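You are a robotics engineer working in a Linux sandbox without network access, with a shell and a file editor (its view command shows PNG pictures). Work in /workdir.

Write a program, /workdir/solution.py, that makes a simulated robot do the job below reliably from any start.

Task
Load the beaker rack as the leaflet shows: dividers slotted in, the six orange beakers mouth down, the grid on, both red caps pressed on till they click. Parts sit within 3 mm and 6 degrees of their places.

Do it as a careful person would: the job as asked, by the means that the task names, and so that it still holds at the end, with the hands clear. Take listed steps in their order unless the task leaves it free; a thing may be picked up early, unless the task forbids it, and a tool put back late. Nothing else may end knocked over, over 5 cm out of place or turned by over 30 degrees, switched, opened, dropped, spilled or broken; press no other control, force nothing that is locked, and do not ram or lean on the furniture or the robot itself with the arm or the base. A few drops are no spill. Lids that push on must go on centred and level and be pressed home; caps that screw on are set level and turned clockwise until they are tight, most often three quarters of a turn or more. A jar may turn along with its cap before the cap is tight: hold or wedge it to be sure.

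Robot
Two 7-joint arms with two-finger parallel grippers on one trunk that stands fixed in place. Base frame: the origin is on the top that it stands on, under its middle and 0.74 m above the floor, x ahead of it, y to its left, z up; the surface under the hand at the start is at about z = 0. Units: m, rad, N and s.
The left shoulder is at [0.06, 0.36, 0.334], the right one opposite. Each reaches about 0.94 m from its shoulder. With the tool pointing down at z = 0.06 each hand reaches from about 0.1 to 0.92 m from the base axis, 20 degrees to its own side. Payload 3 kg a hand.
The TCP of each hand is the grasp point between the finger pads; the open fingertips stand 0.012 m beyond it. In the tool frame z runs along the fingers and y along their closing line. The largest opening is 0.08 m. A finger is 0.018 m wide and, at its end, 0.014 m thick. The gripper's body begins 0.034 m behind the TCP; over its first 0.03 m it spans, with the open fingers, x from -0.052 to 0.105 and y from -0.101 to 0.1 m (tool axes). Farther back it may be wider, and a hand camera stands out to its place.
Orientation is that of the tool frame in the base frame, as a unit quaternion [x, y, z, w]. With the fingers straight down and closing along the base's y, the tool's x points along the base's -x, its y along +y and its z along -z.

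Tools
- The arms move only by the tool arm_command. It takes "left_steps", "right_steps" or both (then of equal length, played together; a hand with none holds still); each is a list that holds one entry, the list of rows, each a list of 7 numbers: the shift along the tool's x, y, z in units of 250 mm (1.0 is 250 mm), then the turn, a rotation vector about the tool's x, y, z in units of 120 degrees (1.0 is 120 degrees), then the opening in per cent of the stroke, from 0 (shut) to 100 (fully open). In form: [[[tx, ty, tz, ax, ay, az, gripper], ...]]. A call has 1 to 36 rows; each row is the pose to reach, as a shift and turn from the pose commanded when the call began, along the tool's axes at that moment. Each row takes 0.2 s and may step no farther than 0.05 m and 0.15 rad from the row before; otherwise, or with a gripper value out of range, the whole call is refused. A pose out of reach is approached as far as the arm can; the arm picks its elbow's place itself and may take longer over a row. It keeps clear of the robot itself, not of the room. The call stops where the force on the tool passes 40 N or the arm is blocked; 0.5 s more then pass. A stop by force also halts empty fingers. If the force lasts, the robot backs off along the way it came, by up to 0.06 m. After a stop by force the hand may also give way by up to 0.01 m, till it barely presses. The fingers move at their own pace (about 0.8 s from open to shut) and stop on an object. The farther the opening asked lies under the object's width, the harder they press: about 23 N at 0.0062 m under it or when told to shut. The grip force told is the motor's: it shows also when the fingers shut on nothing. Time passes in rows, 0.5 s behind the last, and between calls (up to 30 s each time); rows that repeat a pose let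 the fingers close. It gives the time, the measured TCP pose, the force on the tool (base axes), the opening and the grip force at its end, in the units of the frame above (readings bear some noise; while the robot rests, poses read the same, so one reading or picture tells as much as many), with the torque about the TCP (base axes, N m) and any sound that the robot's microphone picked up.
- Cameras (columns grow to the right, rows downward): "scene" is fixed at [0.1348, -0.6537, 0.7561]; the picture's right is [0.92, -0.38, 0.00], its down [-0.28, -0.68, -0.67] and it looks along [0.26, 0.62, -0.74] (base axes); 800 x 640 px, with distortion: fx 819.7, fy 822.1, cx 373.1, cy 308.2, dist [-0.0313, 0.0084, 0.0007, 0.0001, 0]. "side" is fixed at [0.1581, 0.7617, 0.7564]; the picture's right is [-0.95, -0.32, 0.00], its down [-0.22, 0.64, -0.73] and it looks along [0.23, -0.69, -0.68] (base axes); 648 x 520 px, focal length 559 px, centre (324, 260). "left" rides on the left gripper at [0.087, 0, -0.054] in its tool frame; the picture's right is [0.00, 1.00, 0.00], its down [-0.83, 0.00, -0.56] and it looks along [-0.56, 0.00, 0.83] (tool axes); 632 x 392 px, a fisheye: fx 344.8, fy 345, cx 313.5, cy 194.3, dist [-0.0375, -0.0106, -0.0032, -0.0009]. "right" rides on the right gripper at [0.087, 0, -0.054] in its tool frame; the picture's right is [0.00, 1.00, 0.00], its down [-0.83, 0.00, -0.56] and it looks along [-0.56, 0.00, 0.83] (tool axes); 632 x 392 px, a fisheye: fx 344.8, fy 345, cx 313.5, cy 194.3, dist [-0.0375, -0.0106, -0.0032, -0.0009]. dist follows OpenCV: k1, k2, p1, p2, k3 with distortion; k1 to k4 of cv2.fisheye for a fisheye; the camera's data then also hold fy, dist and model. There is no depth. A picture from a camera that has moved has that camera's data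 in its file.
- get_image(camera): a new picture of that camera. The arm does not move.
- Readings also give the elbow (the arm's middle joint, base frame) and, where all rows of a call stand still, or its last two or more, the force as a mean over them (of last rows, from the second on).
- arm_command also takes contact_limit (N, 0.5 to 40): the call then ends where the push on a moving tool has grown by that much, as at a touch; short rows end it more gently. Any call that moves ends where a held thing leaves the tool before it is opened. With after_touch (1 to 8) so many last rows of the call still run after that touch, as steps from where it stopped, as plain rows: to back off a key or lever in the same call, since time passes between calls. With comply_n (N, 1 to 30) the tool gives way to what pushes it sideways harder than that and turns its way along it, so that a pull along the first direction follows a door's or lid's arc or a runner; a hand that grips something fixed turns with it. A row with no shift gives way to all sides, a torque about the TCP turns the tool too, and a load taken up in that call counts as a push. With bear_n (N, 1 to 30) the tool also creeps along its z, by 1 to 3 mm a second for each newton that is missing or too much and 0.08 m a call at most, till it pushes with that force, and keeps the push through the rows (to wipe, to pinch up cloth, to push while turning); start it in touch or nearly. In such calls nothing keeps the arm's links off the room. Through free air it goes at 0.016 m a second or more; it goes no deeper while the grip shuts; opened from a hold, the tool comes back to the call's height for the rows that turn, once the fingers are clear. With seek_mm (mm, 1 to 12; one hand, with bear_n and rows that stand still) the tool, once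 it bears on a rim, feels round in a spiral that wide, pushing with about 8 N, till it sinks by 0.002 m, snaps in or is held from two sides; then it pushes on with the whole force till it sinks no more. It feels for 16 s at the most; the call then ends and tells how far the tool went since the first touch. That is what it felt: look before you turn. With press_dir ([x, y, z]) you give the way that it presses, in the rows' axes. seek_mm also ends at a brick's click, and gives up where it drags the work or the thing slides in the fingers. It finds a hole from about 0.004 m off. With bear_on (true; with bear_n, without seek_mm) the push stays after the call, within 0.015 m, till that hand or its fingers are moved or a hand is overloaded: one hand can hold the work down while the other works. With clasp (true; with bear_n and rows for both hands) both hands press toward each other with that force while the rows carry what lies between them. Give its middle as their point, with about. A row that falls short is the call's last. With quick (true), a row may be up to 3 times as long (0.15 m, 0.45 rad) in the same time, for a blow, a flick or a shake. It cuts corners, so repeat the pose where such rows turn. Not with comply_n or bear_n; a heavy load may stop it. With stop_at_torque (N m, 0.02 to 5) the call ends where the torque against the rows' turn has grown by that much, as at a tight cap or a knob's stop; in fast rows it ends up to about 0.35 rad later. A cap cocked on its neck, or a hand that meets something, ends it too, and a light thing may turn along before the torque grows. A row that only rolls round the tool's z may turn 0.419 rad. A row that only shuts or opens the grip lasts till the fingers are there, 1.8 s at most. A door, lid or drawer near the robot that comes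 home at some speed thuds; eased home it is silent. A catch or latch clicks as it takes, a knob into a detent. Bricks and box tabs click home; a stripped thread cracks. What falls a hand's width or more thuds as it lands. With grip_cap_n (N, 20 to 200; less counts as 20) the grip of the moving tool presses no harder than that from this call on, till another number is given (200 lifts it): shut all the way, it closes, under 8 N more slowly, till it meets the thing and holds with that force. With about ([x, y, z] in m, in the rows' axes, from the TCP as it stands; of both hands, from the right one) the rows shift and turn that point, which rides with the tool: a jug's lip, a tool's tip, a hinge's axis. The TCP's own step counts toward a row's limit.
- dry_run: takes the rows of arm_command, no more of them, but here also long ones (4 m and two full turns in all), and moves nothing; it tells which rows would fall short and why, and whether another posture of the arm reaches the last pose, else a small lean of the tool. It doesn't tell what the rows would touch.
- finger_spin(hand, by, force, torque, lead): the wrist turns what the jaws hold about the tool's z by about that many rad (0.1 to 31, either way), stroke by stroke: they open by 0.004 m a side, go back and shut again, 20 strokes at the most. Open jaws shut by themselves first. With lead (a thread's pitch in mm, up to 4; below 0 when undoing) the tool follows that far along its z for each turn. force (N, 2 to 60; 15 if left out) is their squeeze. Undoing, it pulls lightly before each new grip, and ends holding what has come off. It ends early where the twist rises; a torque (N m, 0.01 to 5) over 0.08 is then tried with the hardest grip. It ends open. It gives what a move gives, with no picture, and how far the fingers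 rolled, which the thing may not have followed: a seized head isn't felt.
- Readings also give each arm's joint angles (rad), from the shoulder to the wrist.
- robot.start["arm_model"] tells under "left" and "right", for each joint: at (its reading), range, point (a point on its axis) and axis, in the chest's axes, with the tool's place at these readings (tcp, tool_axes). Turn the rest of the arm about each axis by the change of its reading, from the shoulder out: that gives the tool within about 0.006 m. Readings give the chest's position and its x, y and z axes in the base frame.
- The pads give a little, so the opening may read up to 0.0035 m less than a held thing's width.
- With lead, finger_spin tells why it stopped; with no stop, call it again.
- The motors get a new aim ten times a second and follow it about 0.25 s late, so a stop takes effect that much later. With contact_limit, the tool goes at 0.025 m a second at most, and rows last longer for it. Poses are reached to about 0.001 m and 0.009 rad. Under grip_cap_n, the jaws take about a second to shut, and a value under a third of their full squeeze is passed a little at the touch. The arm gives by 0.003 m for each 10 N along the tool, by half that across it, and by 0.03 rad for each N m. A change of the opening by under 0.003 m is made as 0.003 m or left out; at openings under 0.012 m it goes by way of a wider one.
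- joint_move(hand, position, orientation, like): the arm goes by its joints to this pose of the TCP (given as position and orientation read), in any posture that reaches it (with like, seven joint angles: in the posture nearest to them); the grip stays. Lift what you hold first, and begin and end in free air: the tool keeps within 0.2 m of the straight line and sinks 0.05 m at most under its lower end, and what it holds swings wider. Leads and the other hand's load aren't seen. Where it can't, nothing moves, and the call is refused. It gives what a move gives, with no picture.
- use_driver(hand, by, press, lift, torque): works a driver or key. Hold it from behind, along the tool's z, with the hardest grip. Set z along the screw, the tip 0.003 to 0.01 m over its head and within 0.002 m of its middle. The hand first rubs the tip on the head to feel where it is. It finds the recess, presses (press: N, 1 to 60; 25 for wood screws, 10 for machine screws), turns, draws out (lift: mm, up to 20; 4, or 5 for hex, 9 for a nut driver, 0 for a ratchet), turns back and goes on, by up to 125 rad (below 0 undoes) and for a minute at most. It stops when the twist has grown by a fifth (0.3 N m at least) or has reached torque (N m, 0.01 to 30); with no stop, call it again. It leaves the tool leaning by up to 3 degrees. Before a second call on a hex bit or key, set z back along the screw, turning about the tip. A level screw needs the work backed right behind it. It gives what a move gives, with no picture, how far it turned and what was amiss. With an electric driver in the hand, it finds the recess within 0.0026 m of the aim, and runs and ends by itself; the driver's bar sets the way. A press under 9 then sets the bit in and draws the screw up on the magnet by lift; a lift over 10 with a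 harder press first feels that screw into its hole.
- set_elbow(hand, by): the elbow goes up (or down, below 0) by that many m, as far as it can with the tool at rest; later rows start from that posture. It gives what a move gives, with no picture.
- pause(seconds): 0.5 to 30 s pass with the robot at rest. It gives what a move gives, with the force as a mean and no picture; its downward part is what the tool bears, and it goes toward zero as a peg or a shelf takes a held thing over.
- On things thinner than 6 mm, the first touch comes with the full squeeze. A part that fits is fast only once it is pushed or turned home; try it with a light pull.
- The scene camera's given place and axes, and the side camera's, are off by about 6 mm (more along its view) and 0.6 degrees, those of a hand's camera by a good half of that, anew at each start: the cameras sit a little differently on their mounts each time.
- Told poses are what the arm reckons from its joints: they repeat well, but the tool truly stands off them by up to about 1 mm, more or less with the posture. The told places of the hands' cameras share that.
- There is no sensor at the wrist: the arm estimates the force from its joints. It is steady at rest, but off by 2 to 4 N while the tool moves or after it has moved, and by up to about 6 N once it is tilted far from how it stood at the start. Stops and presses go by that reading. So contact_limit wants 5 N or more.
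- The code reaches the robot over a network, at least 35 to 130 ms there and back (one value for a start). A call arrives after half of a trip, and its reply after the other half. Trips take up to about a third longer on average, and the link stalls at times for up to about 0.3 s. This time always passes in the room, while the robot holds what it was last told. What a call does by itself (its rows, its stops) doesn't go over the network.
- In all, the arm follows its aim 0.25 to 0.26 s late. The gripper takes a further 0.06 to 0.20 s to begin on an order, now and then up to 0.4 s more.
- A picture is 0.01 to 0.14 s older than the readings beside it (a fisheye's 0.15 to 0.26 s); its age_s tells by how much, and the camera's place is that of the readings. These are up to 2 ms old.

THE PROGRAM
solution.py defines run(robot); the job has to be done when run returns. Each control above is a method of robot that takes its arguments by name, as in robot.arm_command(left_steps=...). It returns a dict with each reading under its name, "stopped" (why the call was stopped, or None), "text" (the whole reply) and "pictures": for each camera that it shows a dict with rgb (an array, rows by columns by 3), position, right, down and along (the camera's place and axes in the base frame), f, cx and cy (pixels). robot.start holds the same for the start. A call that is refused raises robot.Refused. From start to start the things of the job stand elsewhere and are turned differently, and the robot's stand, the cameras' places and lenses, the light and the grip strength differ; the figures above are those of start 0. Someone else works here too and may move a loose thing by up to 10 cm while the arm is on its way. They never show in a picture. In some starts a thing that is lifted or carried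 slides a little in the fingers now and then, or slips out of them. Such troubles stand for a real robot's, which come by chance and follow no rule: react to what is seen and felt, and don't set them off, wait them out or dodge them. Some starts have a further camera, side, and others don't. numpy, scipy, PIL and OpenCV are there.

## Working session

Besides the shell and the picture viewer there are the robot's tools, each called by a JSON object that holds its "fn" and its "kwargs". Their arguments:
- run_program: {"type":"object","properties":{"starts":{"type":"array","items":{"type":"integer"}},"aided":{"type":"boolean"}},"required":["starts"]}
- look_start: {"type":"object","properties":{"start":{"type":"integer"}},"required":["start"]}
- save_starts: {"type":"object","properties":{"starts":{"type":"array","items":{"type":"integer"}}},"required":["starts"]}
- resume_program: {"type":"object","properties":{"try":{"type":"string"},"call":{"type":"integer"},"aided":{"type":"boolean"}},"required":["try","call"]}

Start 0 reads:
time: 0.0
left_position: [0.5304, 0.4259, 0.3361]
left_orientation: [-0.001, 1.0, 0.0, 0.0]
left_ft_force: [0.0, 0.0, 0.0]
left_moment: [0.0, 0.0, 0.0]
left_width: 0.0799
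left_finger_force: 0.0
left_joint angles: [-0.138, -0.218, 0.0, 2.304, 0.0, 1.054, -0.138]
left_elbow: [0.0722, 0.3619, 0.66]
right_position: [0.5548, -0.0749, 0.3375]
right_orientation: [0.0, 1.0, 0.0, 0.0]
right_ft_force: [0.0, 0.0, 0.0]
right_moment: [0.0, 0.0, 0.0]
right_width: 0.0799
right_finger_force: 0.1
right_joint angles: [0.438, 0.066, 0.087, 1.972, -0.007, 1.103, 0.527]
right_elbow: [0.15, -0.31, 0.6439]
chest position: [-0.0001, -0.0, 0.3339]
chest axes: [[1.0, 0.0, 0.0], [0.0, 1.0, 0.0], [0.0, 0.0, 1.0]]
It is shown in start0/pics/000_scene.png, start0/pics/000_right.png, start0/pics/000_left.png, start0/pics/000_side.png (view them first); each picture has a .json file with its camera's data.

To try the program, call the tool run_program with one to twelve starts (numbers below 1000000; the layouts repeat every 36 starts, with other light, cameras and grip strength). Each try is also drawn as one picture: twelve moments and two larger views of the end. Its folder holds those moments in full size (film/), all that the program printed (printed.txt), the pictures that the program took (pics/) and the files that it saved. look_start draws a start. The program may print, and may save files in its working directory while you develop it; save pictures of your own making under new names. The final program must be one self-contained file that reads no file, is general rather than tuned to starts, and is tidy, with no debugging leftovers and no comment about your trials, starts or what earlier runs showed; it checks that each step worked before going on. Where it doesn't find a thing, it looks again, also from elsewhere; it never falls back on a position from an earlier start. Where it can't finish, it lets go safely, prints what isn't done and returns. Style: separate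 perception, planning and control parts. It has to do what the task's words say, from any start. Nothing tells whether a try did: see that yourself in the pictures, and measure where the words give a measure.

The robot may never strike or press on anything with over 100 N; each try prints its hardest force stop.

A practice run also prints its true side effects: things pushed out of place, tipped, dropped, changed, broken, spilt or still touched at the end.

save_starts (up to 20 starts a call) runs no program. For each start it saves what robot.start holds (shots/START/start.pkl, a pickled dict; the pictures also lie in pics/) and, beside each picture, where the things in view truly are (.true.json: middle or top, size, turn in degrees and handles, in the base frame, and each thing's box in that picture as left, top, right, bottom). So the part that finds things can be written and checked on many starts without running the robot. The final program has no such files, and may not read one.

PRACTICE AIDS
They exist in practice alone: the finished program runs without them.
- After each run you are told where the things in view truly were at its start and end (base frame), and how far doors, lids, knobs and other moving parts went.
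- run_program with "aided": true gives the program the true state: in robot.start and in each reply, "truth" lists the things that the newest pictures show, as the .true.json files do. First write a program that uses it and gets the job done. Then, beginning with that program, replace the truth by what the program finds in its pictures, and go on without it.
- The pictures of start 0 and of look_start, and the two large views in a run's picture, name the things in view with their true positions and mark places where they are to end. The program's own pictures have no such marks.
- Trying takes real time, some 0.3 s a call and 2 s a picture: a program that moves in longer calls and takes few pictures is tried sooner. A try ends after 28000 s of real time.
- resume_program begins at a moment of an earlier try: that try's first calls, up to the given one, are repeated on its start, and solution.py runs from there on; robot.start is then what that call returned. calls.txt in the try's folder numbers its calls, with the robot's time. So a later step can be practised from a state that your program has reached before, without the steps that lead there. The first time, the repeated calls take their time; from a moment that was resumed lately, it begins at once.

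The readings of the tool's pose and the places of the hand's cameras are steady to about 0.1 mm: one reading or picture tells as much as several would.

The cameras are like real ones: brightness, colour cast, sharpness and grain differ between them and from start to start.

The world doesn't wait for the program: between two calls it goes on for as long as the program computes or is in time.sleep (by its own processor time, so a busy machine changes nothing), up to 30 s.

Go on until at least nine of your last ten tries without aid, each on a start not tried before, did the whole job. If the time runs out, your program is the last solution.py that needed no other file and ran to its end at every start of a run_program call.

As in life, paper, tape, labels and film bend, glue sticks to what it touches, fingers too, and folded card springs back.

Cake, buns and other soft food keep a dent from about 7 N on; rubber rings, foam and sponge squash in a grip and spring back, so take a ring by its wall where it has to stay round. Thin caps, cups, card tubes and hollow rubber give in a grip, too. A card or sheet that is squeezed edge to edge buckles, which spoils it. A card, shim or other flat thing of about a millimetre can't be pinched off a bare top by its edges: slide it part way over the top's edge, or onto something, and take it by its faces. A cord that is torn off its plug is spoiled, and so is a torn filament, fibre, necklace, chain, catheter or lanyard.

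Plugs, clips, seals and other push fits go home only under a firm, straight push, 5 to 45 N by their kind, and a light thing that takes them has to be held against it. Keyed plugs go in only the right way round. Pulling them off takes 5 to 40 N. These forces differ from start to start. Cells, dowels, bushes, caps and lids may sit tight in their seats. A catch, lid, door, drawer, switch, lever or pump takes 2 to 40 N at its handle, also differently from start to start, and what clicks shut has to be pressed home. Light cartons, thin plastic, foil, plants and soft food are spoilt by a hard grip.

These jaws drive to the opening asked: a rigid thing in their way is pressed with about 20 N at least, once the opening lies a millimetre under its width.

```bash
cd /workdir; ls -laR . | head -60; cat start0/pics/*.json; nproc; free -g; python3 -c "import sys, numpy, scipy, cv2; print(sys.version, numpy.__version__, scipy.__version__, cv2.__version__)"
```

```text
.:
total 16
drwxr-xr-x  4 agent agent 4096 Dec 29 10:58 .
drwxr-xr-x 22 root  root  4096 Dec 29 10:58 ..
drwxr-xr-x  2 agent agent 4096 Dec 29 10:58 pics
drwxr-xr-x  3 agent agent 4096 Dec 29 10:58 start0

./pics:
total 8
drwxr-xr-x 2 agent agent 4096 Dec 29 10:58 .
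drwxr-xr-x 4 agent agent 4096 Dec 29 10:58 ..

./start0:
total 12
drwxr-xr-x 3 agent agent 4096 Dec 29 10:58 .
drwxr-xr-x 4 agent agent 4096 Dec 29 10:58 ..
drwxr-xr-x 2 agent agent 4096 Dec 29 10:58 pics

./start0/pics:
total 1816
drwxr-xr-x 2 agent agent   4096 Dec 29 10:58 .
drwxr-xr-x 3 agent agent   4096 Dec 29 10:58 ..
-rw-r--r-- 1 agent agent    275 Jan  1  1970 000_left.json
-rw-r--r-- 1 agent agent 380710 Jan  1  1970 000_left.png
-rw-r--r-- 1 agent agent    277 Jan  1  1970 000_right.json
-rw-r--r-- 1 agent agent 312404 Jan  1  1970 000_right.png
-rw-r--r-- 1 agent agent    276 Jan  1  1970 000_scene.json
-rw-r--r-- 1 agent agent 645670 Jan  1  1970 000_scene.png
-rw-r--r-- 1 agent agent    199 Jan  1  1970 000_side.json
-rw-r--r-- 1 agent agent 490514 Jan  1  1970 000_side.png
{"position": [0.4437, 0.4257, 0.3891], "right": [-0.0025, 1.0, -0.0008], "down": [0.8259, 0.0025, 0.5638], "along": [0.5638, 0.0007, -0.8259], "f": 344.8, "cx": 313.5, "cy": 194.3, "fy": 345.0, "dist": [-0.0375, -0.0106, -0.0032, -0.0009], "model": "fisheye", "age_s": 0.248}{"position": [0.4692, -0.0749, 0.3914], "right": [-0.0005, 1.0, -0.0007], "down": [0.8264, 0.0008, 0.5631], "along": [0.5631, -0.0002, -0.8264], "f": 344.8, "cx": 313.5, "cy": 194.3, "fy": 345.0, "dist": [-0.0375, -0.0106, -0.0032, -0.0009], "model": "fisheye", "age_s": 0.237}{"position": [0.1348, -0.6537, 0.7561], "right": [0.9238, -0.3828, 0.0], "down": [-0.2827, -0.6824, -0.6741], "along": [0.258, 0.6228, -0.7386], "f": 819.7, "cx": 373.1, "cy": 308.2, "fy": 822.1, "dist": [-0.0313, 0.0084, 0.0007, 0.0001, 0], "model": "radial", "age_s": 0.017}{"position": [0.1581, 0.7617, 0.7564], "right": [-0.9473, -0.3203, 0.0], "down": [-0.2179, 0.6443, -0.7331], "along": [0.2348, -0.6945, -0.6801], "f": 558.7, "cx": 324.0, "cy":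 260.0, "age_s": 0.041}2
               total        used        free      shared  buff/cache   available
Mem:               3           0           3           0           0           3
Swap:              0           0           0
3.13.15 (main, Aug  5 2026, 12:25:43) [GCC 15.3.0] 2.3.5 1.16.1 4.12.0
```

View /workdir/start0/pics/000_scene.png

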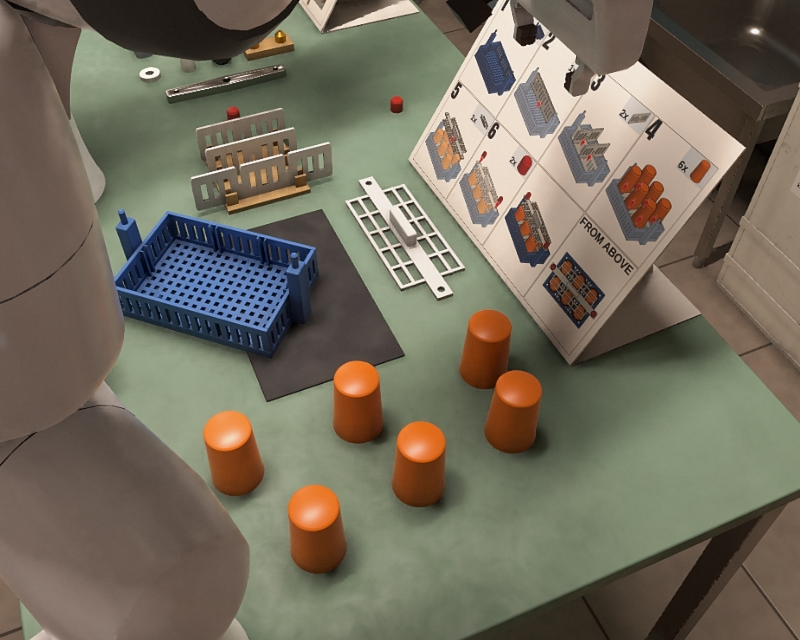

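View /workdir/start0/pics/000_right.png

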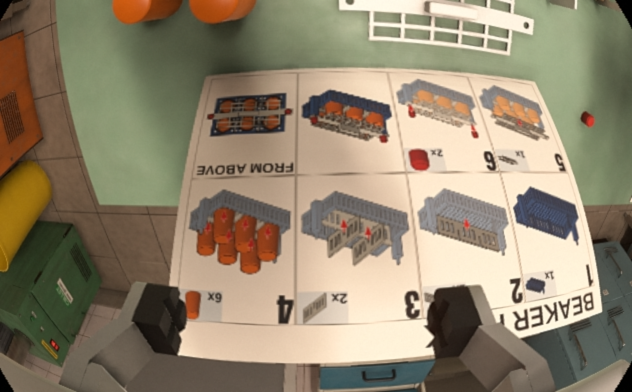

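View /workdir/start0/pics/000_left.png

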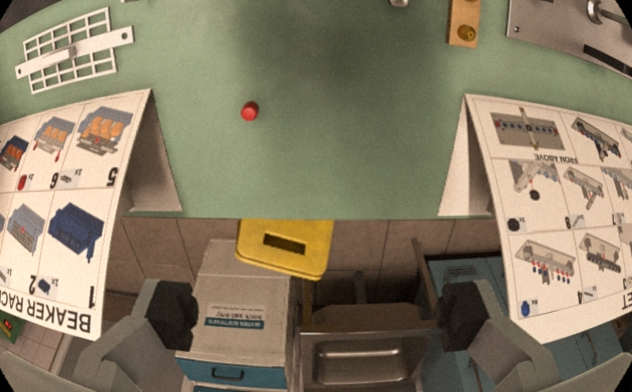

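View /workdir/start0/pics/000_side.png

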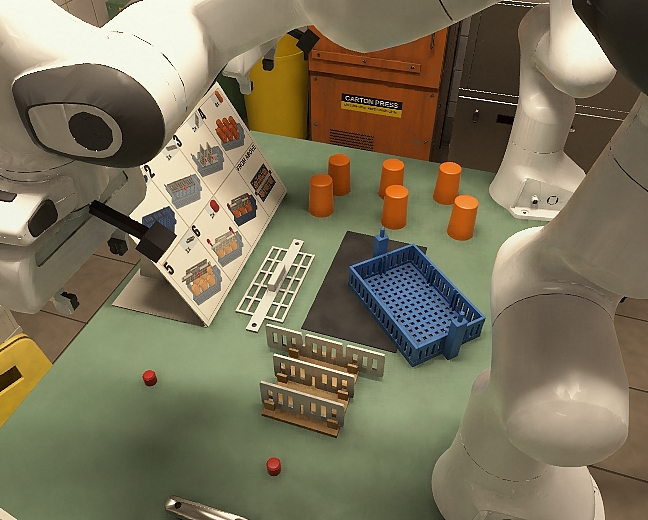

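{"fn": "look_start", "kwargs": {"start": 0}}

```text
time: 0.0
left_position: [0.5304, 0.4259, 0.3361]
left_orientation: [-0.001, 1.0, 0.0, 0.0]
left_ft_force: [0.0, 0.0, 0.0]
left_moment: [0.0, 0.0, 0.0]
left_width: 0.0799
left_finger_force: 0.0
left_joint angles: [-0.138, -0.218, 0.0, 2.304, 0.0, 1.054, -0.138]
left_elbow: [0.0722, 0.3619, 0.66]
right_position: [0.5548, -0.0749, 0.3375]
right_orientation: [0.0, 1.0, 0.0, 0.0]
right_ft_force: [0.0, 0.0, 0.0]
right_moment: [0.0, 0.0, 0.0]
right_width: 0.0799
right_finger_force: 0.1
right_joint angles: [0.438, 0.066, 0.087, 1.972, -0.007, 1.103, 0.527]
right_elbow: [0.15, -0.31, 0.6439]
chest position: [-0.0001, -0.0, 0.3339]
chest axes: [[1.0, 0.0, 0.0], [0.0, 1.0, 0.0], [0.0, 0.0, 1.0]]
pictures: runs/001_start0/pics/000_scene.png, runs/001_start0/pics/000_right.png, runs/001_start0/pics/000_left.png, runs/001_start0/pics/000_side.png
```

{"fn": "save_starts", "kwargs": {"starts": [0,1,2,3,4,5,6,7,8,9,10,11,12,13,14,15,16,17]}}

```text
shots/0: start.pkl, 
shots/1: start.pkl, 
shots/2: start.pkl, 
shots/3: start.pkl, 
shots/4: start.pkl, 
shots/5: start.pkl, 
shots/6: start.pkl, pics/000_scene.true.json, pics/000_right.true.json, pics/000_left.true.json, pics/000_side.true.json
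shots/7: start.pkl, 
shots/8: start.pkl, pics/000_scene.true.json, pics/000_right.true.json, pics/000_left.true.json, pics/000_side.true.json
shots/9: start.pkl, pics/000_scene.true.json, pics/000_right.true.json, pics/000_left.true.json, pics/000_side.true.json
shots/10: start.pkl, 
shots/11: start.pkl, 
shots/12: start.pkl, 
shots/13: start.pkl, 
shots/14: start.pkl, 
shots/15: start.pkl, pics/000_scene.true.json, pics/000_right.true.json, pics/000_left.true.json, pics/000_side.true.json
shots/16: start.pkl, 
shots/17: start.pkl, 
```

```bash
cd /workdir; ls -R shots | head -80; ls -R runs; cat shots/6/pics/000_scene.true.json; echo; python3 -c "
import pickle
d=pickle.load(open('shots/0/start.pkl','rb'))
for k,v in d.items():
    if k=='pictures':
        for c,p in v.items(): print(c,{a:(b if a!='rgb' else b.shape) for a,b in p.items()})
    else: print(k,v)
"
```

```text
shots:
0
1
10
11
12
13
14
15
16
17
2
3
4
5
6
7
8
9

shots/0:
pics
start.pkl

shots/0/pics:
000_left.json
000_left.png
000_right.json
000_right.png
000_scene.json
000_scene.png
000_side.json
000_side.png

shots/1:
pics
start.pkl

shots/1/pics:
000_left.json
000_left.png
000_right.json
000_right.png
000_scene.json
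000_scene.png
000_side.json
000_side.png

shots/10:
pics
start.pkl

shots/10/pics:
000_left.json
000_left.png
000_right.json
000_right.png
000_scene.json
000_scene.png
000_side.json
000_side.png

shots/11:
pics
start.pkl

shots/11/pics:
000_left.json
000_left.png
000_right.json
000_right.png
000_scene.json
000_scene.png
000_side.json
000_side.png

shots/12:
pics
start.pkl

runs:
001_start0

runs/001_start0:
pics

runs/001_start0/pics:
000_left.json
000_left.png
000_right.json
000_right.png
000_scene.json
000_scene.png
000_side.json
000_side.png
{"time_s": 0.0, "things": [{"name": "small blue beaker rack", "centre": [0.255, -0.011, 0.057], "size": [0.242, 0.142, 0.108], "yaw": -160.0, "tilt": 0, "foot_top_z": [0.003, 0.111], "box": [196, 284, 392, 428]}, {"name": "long divider", "centre": [0.335, 0.228, 0.036], "size": [0.199, 0.004, 0.056], "yaw": 0.0, "tilt": 0, "foot_top_z": [0.008, 0.064], "box": [299, 221, 430, 254]}, {"name": "short divider", "centre": [0.335, 0.28, 0.036], "size": [0.131, 0.004, 0.056], "yaw": 0.0, "tilt": 0, "foot_top_z": [0.008, 0.064], "box": [324, 202, 407, 233]}, {"name": "short divider", "centre": [0.335, 0.332, 0.036], "size": [0.131, 0.004, 0.056], "yaw": 0.0, "tilt": 0, "foot_top_z": [0.008, 0.064], "box": [326, 184, 407, 214]}, {"name": "orange beaker", "centre": [0.247, -0.168, 0.04], "size": [0.056, 0.056, 0.08], "yaw": 3.0, "tilt": 180, "foot_top_z": [0.0, 0.08], "box": [251, 409, 303, 488]}, {"name": "orange beaker", "centre": [0.133, -0.215, 0.04], "size": [0.056, 0.056, 0.08], "yaw": 2.0, "tilt": 180, "foot_top_z": [0.0, 0.08], "box": [136, 442, 199, 524]}, {"name": "orange beaker", "centre": [0.348, -0.169, 0.04], "size": [0.056, 0.056, 0.08], "yaw": -2.0, "tilt": 180, "foot_top_z": [0.0, 0.08], "box": [342, 412, 390, 491]}, {"name":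 "orange beaker", "centre": [0.299, -0.29, 0.04], "size": [0.056, 0.056, 0.08], "yaw": -28.0, "tilt": 180, "foot_top_z": [0.0, 0.08], "box": [286, 506, 342, 594]}, {"name": "orange beaker", "centre": [0.458, -0.164, 0.04], "size": [0.056, 0.056, 0.08], "yaw": -30.0, "tilt": 180, "foot_top_z": [0.0, 0.08], "box": [436, 410, 488, 489]}, {"name": "orange beaker", "centre": [0.473, -0.287, 0.04], "size": [0.056, 0.056, 0.08], "yaw": 11.0, "tilt": 180, "foot_top_z": [0.0, 0.08], "box": [455, 507, 515, 594]}, {"name": "hold-down grid", "centre": [0.48, 0.035, 0.014], "size": [0.25, 0.091, 0.028], "yaw": -93.0, "tilt": 0, "foot_top_z": [0.0, 0.028], "box": [432, 282, 504, 413]}, {"name": "red locking cap", "centre": [0.386, 0.446, 0.01], "size": [0.02, 0.02, 0.02], "yaw": -124.0, "tilt": 0, "foot_top_z": [0.0, 0.02], "box": [391, 169, 403, 184]}, {"name": "red locking cap", "centre": [0.181, 0.185, 0.01], "size": [0.02, 0.02, 0.02], "yaw": 24.0, "tilt": 0, "foot_top_z": [0.0, 0.02], "box": [256, 259, 271, 277]}, {"name": "beaker rack leaflet", "centre": [0.648, -0.013, 0.133], "size": [0.42, 0.193, 0.265], "yaw": -90.0, "tilt": 0, "foot_top_z": [0.0, 0.265], "box": [507, 176, 723, 518]}]}
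stopped None
text time: 0.0
left_position: [0.5304, 0.4259, 0.3361]
left_orientation: [-0.001, 1.0, 0.0, 0.0]
left_ft_force: [0.0, 0.0, 0.0]
left_moment: [0.0, 0.0, 0.0]
left_width: 0.0799
left_finger_force: 0.0
left_joint angles: [-0.138, -0.218, 0.0, 2.304, 0.0, 1.054, -0.138]
left_elbow: [0.0722, 0.3619, 0.66]
right_position: [0.5548, -0.0749, 0.3375]
right_orientation: [0.0, 1.0, 0.0, 0.0]
right_ft_force: [0.0, 0.0, 0.0]
right_moment: [0.0, 0.0, 0.0]
right_width: 0.0799
right_finger_force: 0.1
right_joint angles: [0.438, 0.066, 0.087, 1.972, -0.007, 1.103, 0.527]
right_elbow: [0.15, -0.31, 0.6439]
chest position: [-0.0001, -0.0, 0.3339]
chest axes: [[1.0, 0.0, 0.0], [0.0, 1.0, 0.0], [0.0, 0.0, 1.0]]
time 0.0
left_position [0.5304, 0.4259, 0.3361]
left_orientation [-0.001, 1.0, 0.0, 0.0]
left_ft_force [0.0, 0.0, 0.0]
left_moment [0.0, 0.0, 0.0]
left_width 0.0799
left_finger_force 0.0
left_joint angles [-0.138, -0.218, 0.0, 2.304, 0.0, 1.054, -0.138]
left_elbow [0.0722, 0.3619, 0.66]
right_position [0.5548, -0.0749, 0.3375]
right_orientation [0.0, 1.0, 0.0, 0.0]
right_ft_force [0.0, 0.0, 0.0]
right_moment [0.0, 0.0, 0.0]
right_width 0.0799
right_finger_force 0.1
right_joint angles [0.438, 0.066, 0.087, 1.972, -0.007, 1.103, 0.527]
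right_elbow [0.15, -0.31, 0.6439]
chest position [-0.0001, -0.0, 0.3339]
chest axes [[1.0, 0.0, 0.0], [0.0, 1.0, 0.0], [0.0, 0.0, 1.0]]
scene {'position': array([ 0.1348, -0.6537,  0.7561]), 'right': array([ 0.9238, -0.3828,  0.    ]), 'down': array([-0.2827, -0.6824, -0.6741]), 'along': array([ 0.258 ,  0.6228, -0.7386]), 'f': 819.7, 'cx': 373.1, 'cy': 308.2, 'fy': 822.1, 'dist': array([-0.0313,  0.0084,  0.0007,  0.0001,  0.    ]), 'model': 'radial', 'age_s': 0.017, 'rgb': (640, 800, 3)}
right {'position': array([ 0.4692, -0.0749,  0.3914]), 'right': array([-5.e-04,  1.e+00, -7.e-04]), 'down': array([8.264e-01, 8.000e-04, 5.631e-01]), 'along': array([ 5.631e-01, -2.000e-04, -8.264e-01]), 'f': 344.8, 'cx': 313.5, 'cy': 194.3, 'fy': 345.0, 'dist': array([-0.0375, -0.0106, -0.0032, -0.0009]), 'model': 'fisheye', 'age_s': 0.237, 'rgb': (392, 632, 3)}
left {'position': array([0.4437, 0.4257, 0.3891]), 'right': array([-2.5e-03,  1.0e+00, -8.0e-04]), 'down': array([0.8259, 0.0025, 0.5638]), 'along': array([ 5.638e-01,  7.000e-04, -8.259e-01]), 'f': 344.8, 'cx': 313.5, 'cy': 194.3, 'fy': 345.0, 'dist': array([-0.0375, -0.0106, -0.0032, -0.0009]), 'model': 'fisheye', 'age_s': 0.248, 'rgb': (392, 632, 3)}
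side {'position': array([0.1581, 0.7617, 0.7564]), 'right': array([-0.9473, -0.3203,  0.    ]), 'down': array([-0.2179,  0.6443, -0.7331]), 'along': array([ 0.2348, -0.6945, -0.6801]), 'f': 558.7, 'cx': 324.0, 'cy': 260.0, 'age_s': 0.041, 'rgb': (520, 648, 3)}
arm_model {'left': {'at': [-0.1384, -0.21799, -0.00052, 2.30401, 0.0, 1.05505, -0.13753], 'range': [[-2.86234, 2.86234], [-1.72788, 1.72788], [-2.86234, 2.86234], [0.10472, 3.03687], [-2.86234, 2.86234], [-0.57596, 3.12414], [-3.64774, 2.07694]], 'point': [[0.06, 0.36, 0.0], [0.06, 0.36, 0.0], [-0.0077, 0.3506, 0.3086], [0.0721, 0.3617, 0.3264], [0.4433, 0.4137, 0.209], [0.4433, 0.4137, 0.209], [0.5305, 0.4259, 0.102]], 'axis': [[0.0, 0.0, -1.0], [-0.138, 0.9904, 0.0], [0.2143, 0.0299, -0.9763], [-0.1386, 0.9903, -0.0001], [-0.8618, -0.1206, 0.4927], [-0.1386, 0.9904, -0.0001], [-0.0006, 0.0, 1.0]], 'slides': [False, False, False, False, False, False, False], 'tcp': [0.5305, 0.4259, 0.002], 'tool_axes': [[-1.0, -0.0015, -0.0006], [-0.0015, 1.0, 0.0], [0.0006, 0.0, -1.0]]}, 'right': {'at': [0.43755, 0.06615, 0.08692, 1.9724, -0.00646, 1.10322, 0.52761], 'range': [[-2.86234, 2.86234], [-1.72788, 1.72788], [-2.86234, 2.86234], [0.10472, 3.03687], [-2.86234, 2.86234], [-0.57596, 3.12414], [-3.64774, 2.07694]], 'point': [[0.06, -0.36, 0.0], [0.06, -0.36, 0.0], [0.0789, -0.3512, 0.3153], [0.1502, -0.3099, 0.3099], [0.4788, -0.1192, 0.2105], [0.4788, -0.1192, 0.2105], [0.5549, -0.0749, 0.1035]], 'axis': [[0.0, 0.0, 1.0], [-0.4237, 0.9058, 0.0], [0.0598, 0.028, 0.9978], [-0.5006, 0.8657, 0.0057], [0.7715, 0.4492, -0.4506], [-0.5031, 0.8642, 0.0], [0.0, 0.0, -1.0]], 'slides': [False, False, False, False, False, False, False], 'tcp': [0.5549, -0.0749, 0.0035], 'tool_axes': [[-1.0, 0.0004, 0.0], [0.0004, 1.0, 0.0], [0.0, 0.0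, -1.0]]}}
```

View /workdir/runs/001_start0/pics/000_scene.png

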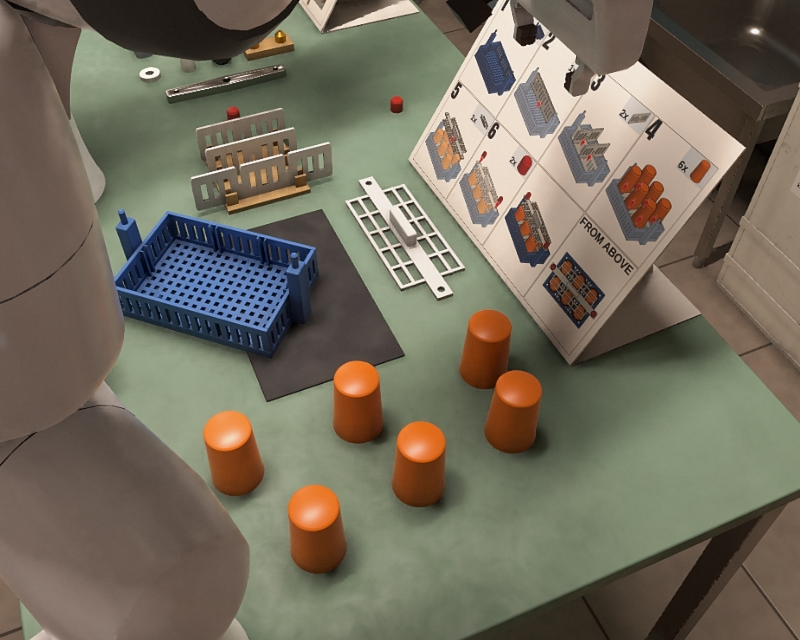

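{"fn": "save_starts", "kwargs": {"starts": [18,19,20,21,22,23,24,25,26,27,28,29,30,31,32,33,34,35]}}

```text
shots/18: start.pkl, 
shots/19: start.pkl, 
shots/20: start.pkl, 
shots/21: start.pkl, 
shots/22: start.pkl, 
shots/23: start.pkl, pics/000_scene.true.json, pics/000_right.true.json, pics/000_left.true.json, pics/000_side.true.json
shots/24: start.pkl, 
shots/25: start.pkl, 
shots/26: start.pkl, 
shots/27: start.pkl, pics/000_scene.true.json, pics/000_right.true.json, pics/000_left.true.json, pics/000_side.true.json
shots/28: start.pkl, 
shots/29: start.pkl, 
shots/30: start.pkl, 
shots/31: start.pkl, 
shots/32: start.pkl, 
shots/33: start.pkl, 
shots/34: start.pkl, 
shots/35: start.pkl, pics/000_scene.true.json, pics/000_right.true.json, pics/000_left.true.json, pics/000_side.true.json
```

```bash
cd /workdir; mkdir -p tools tmp; cat > tools/montage.py <<'E'
import sys, cv2, numpy as np
def montage(files, out, cols=3, w=None, labels=None):
    ims=[]
    for i,f in enumerate(files):
        im=cv2.imread(f) if isinstance(f,str) else f
        if im is None: im=np.zeros((100,100,3),np.uint8)
        if w: im=cv2.resize(im,(w,int(im.shape[0]*w/im.shape[1])),interpolation=cv2.INTER_AREA if w<im.shape[1] else cv2.INTER_CUBIC)
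        im=im.copy()
        if labels: cv2.putText(im,str(labels[i]),(5,20),0,0.6,(0,255,255),2)
        ims.append(im)
    H=max(i.shape[0] for i in ims); W=max(i.shape[1] for i in ims)
    rows=(len(ims)+cols-1)//cols
    M=np.zeros((rows*H,cols*W,3),np.uint8)
    for i,im in enumerate(ims):
        r,c=divmod(i,cols); M[r*H:r*H+im.shape[0],c*W:c*W+im.shape[1]]=im
    cv2.imwrite(out,M)
if __name__=='__main__':
    out=sys.argv[1]; cols=int(sys.argv[2]); w=int(sys.argv[3]); fs=sys.argv[4:]
    montage(fs,out,cols,w or None,[f.split('/')[-1][:-4] for f in fs])
E
python3 -c "
import sys; sys.path.insert(0,'tools')
from montage import montage
montage([f'shots/{i}/pics/000_scene.png' for i in range(0,12)],'tmp/m0.png',4,480,list(range(12)))
"; ls shots/*/pics/*side.png | wc -l
```

```text
36
```

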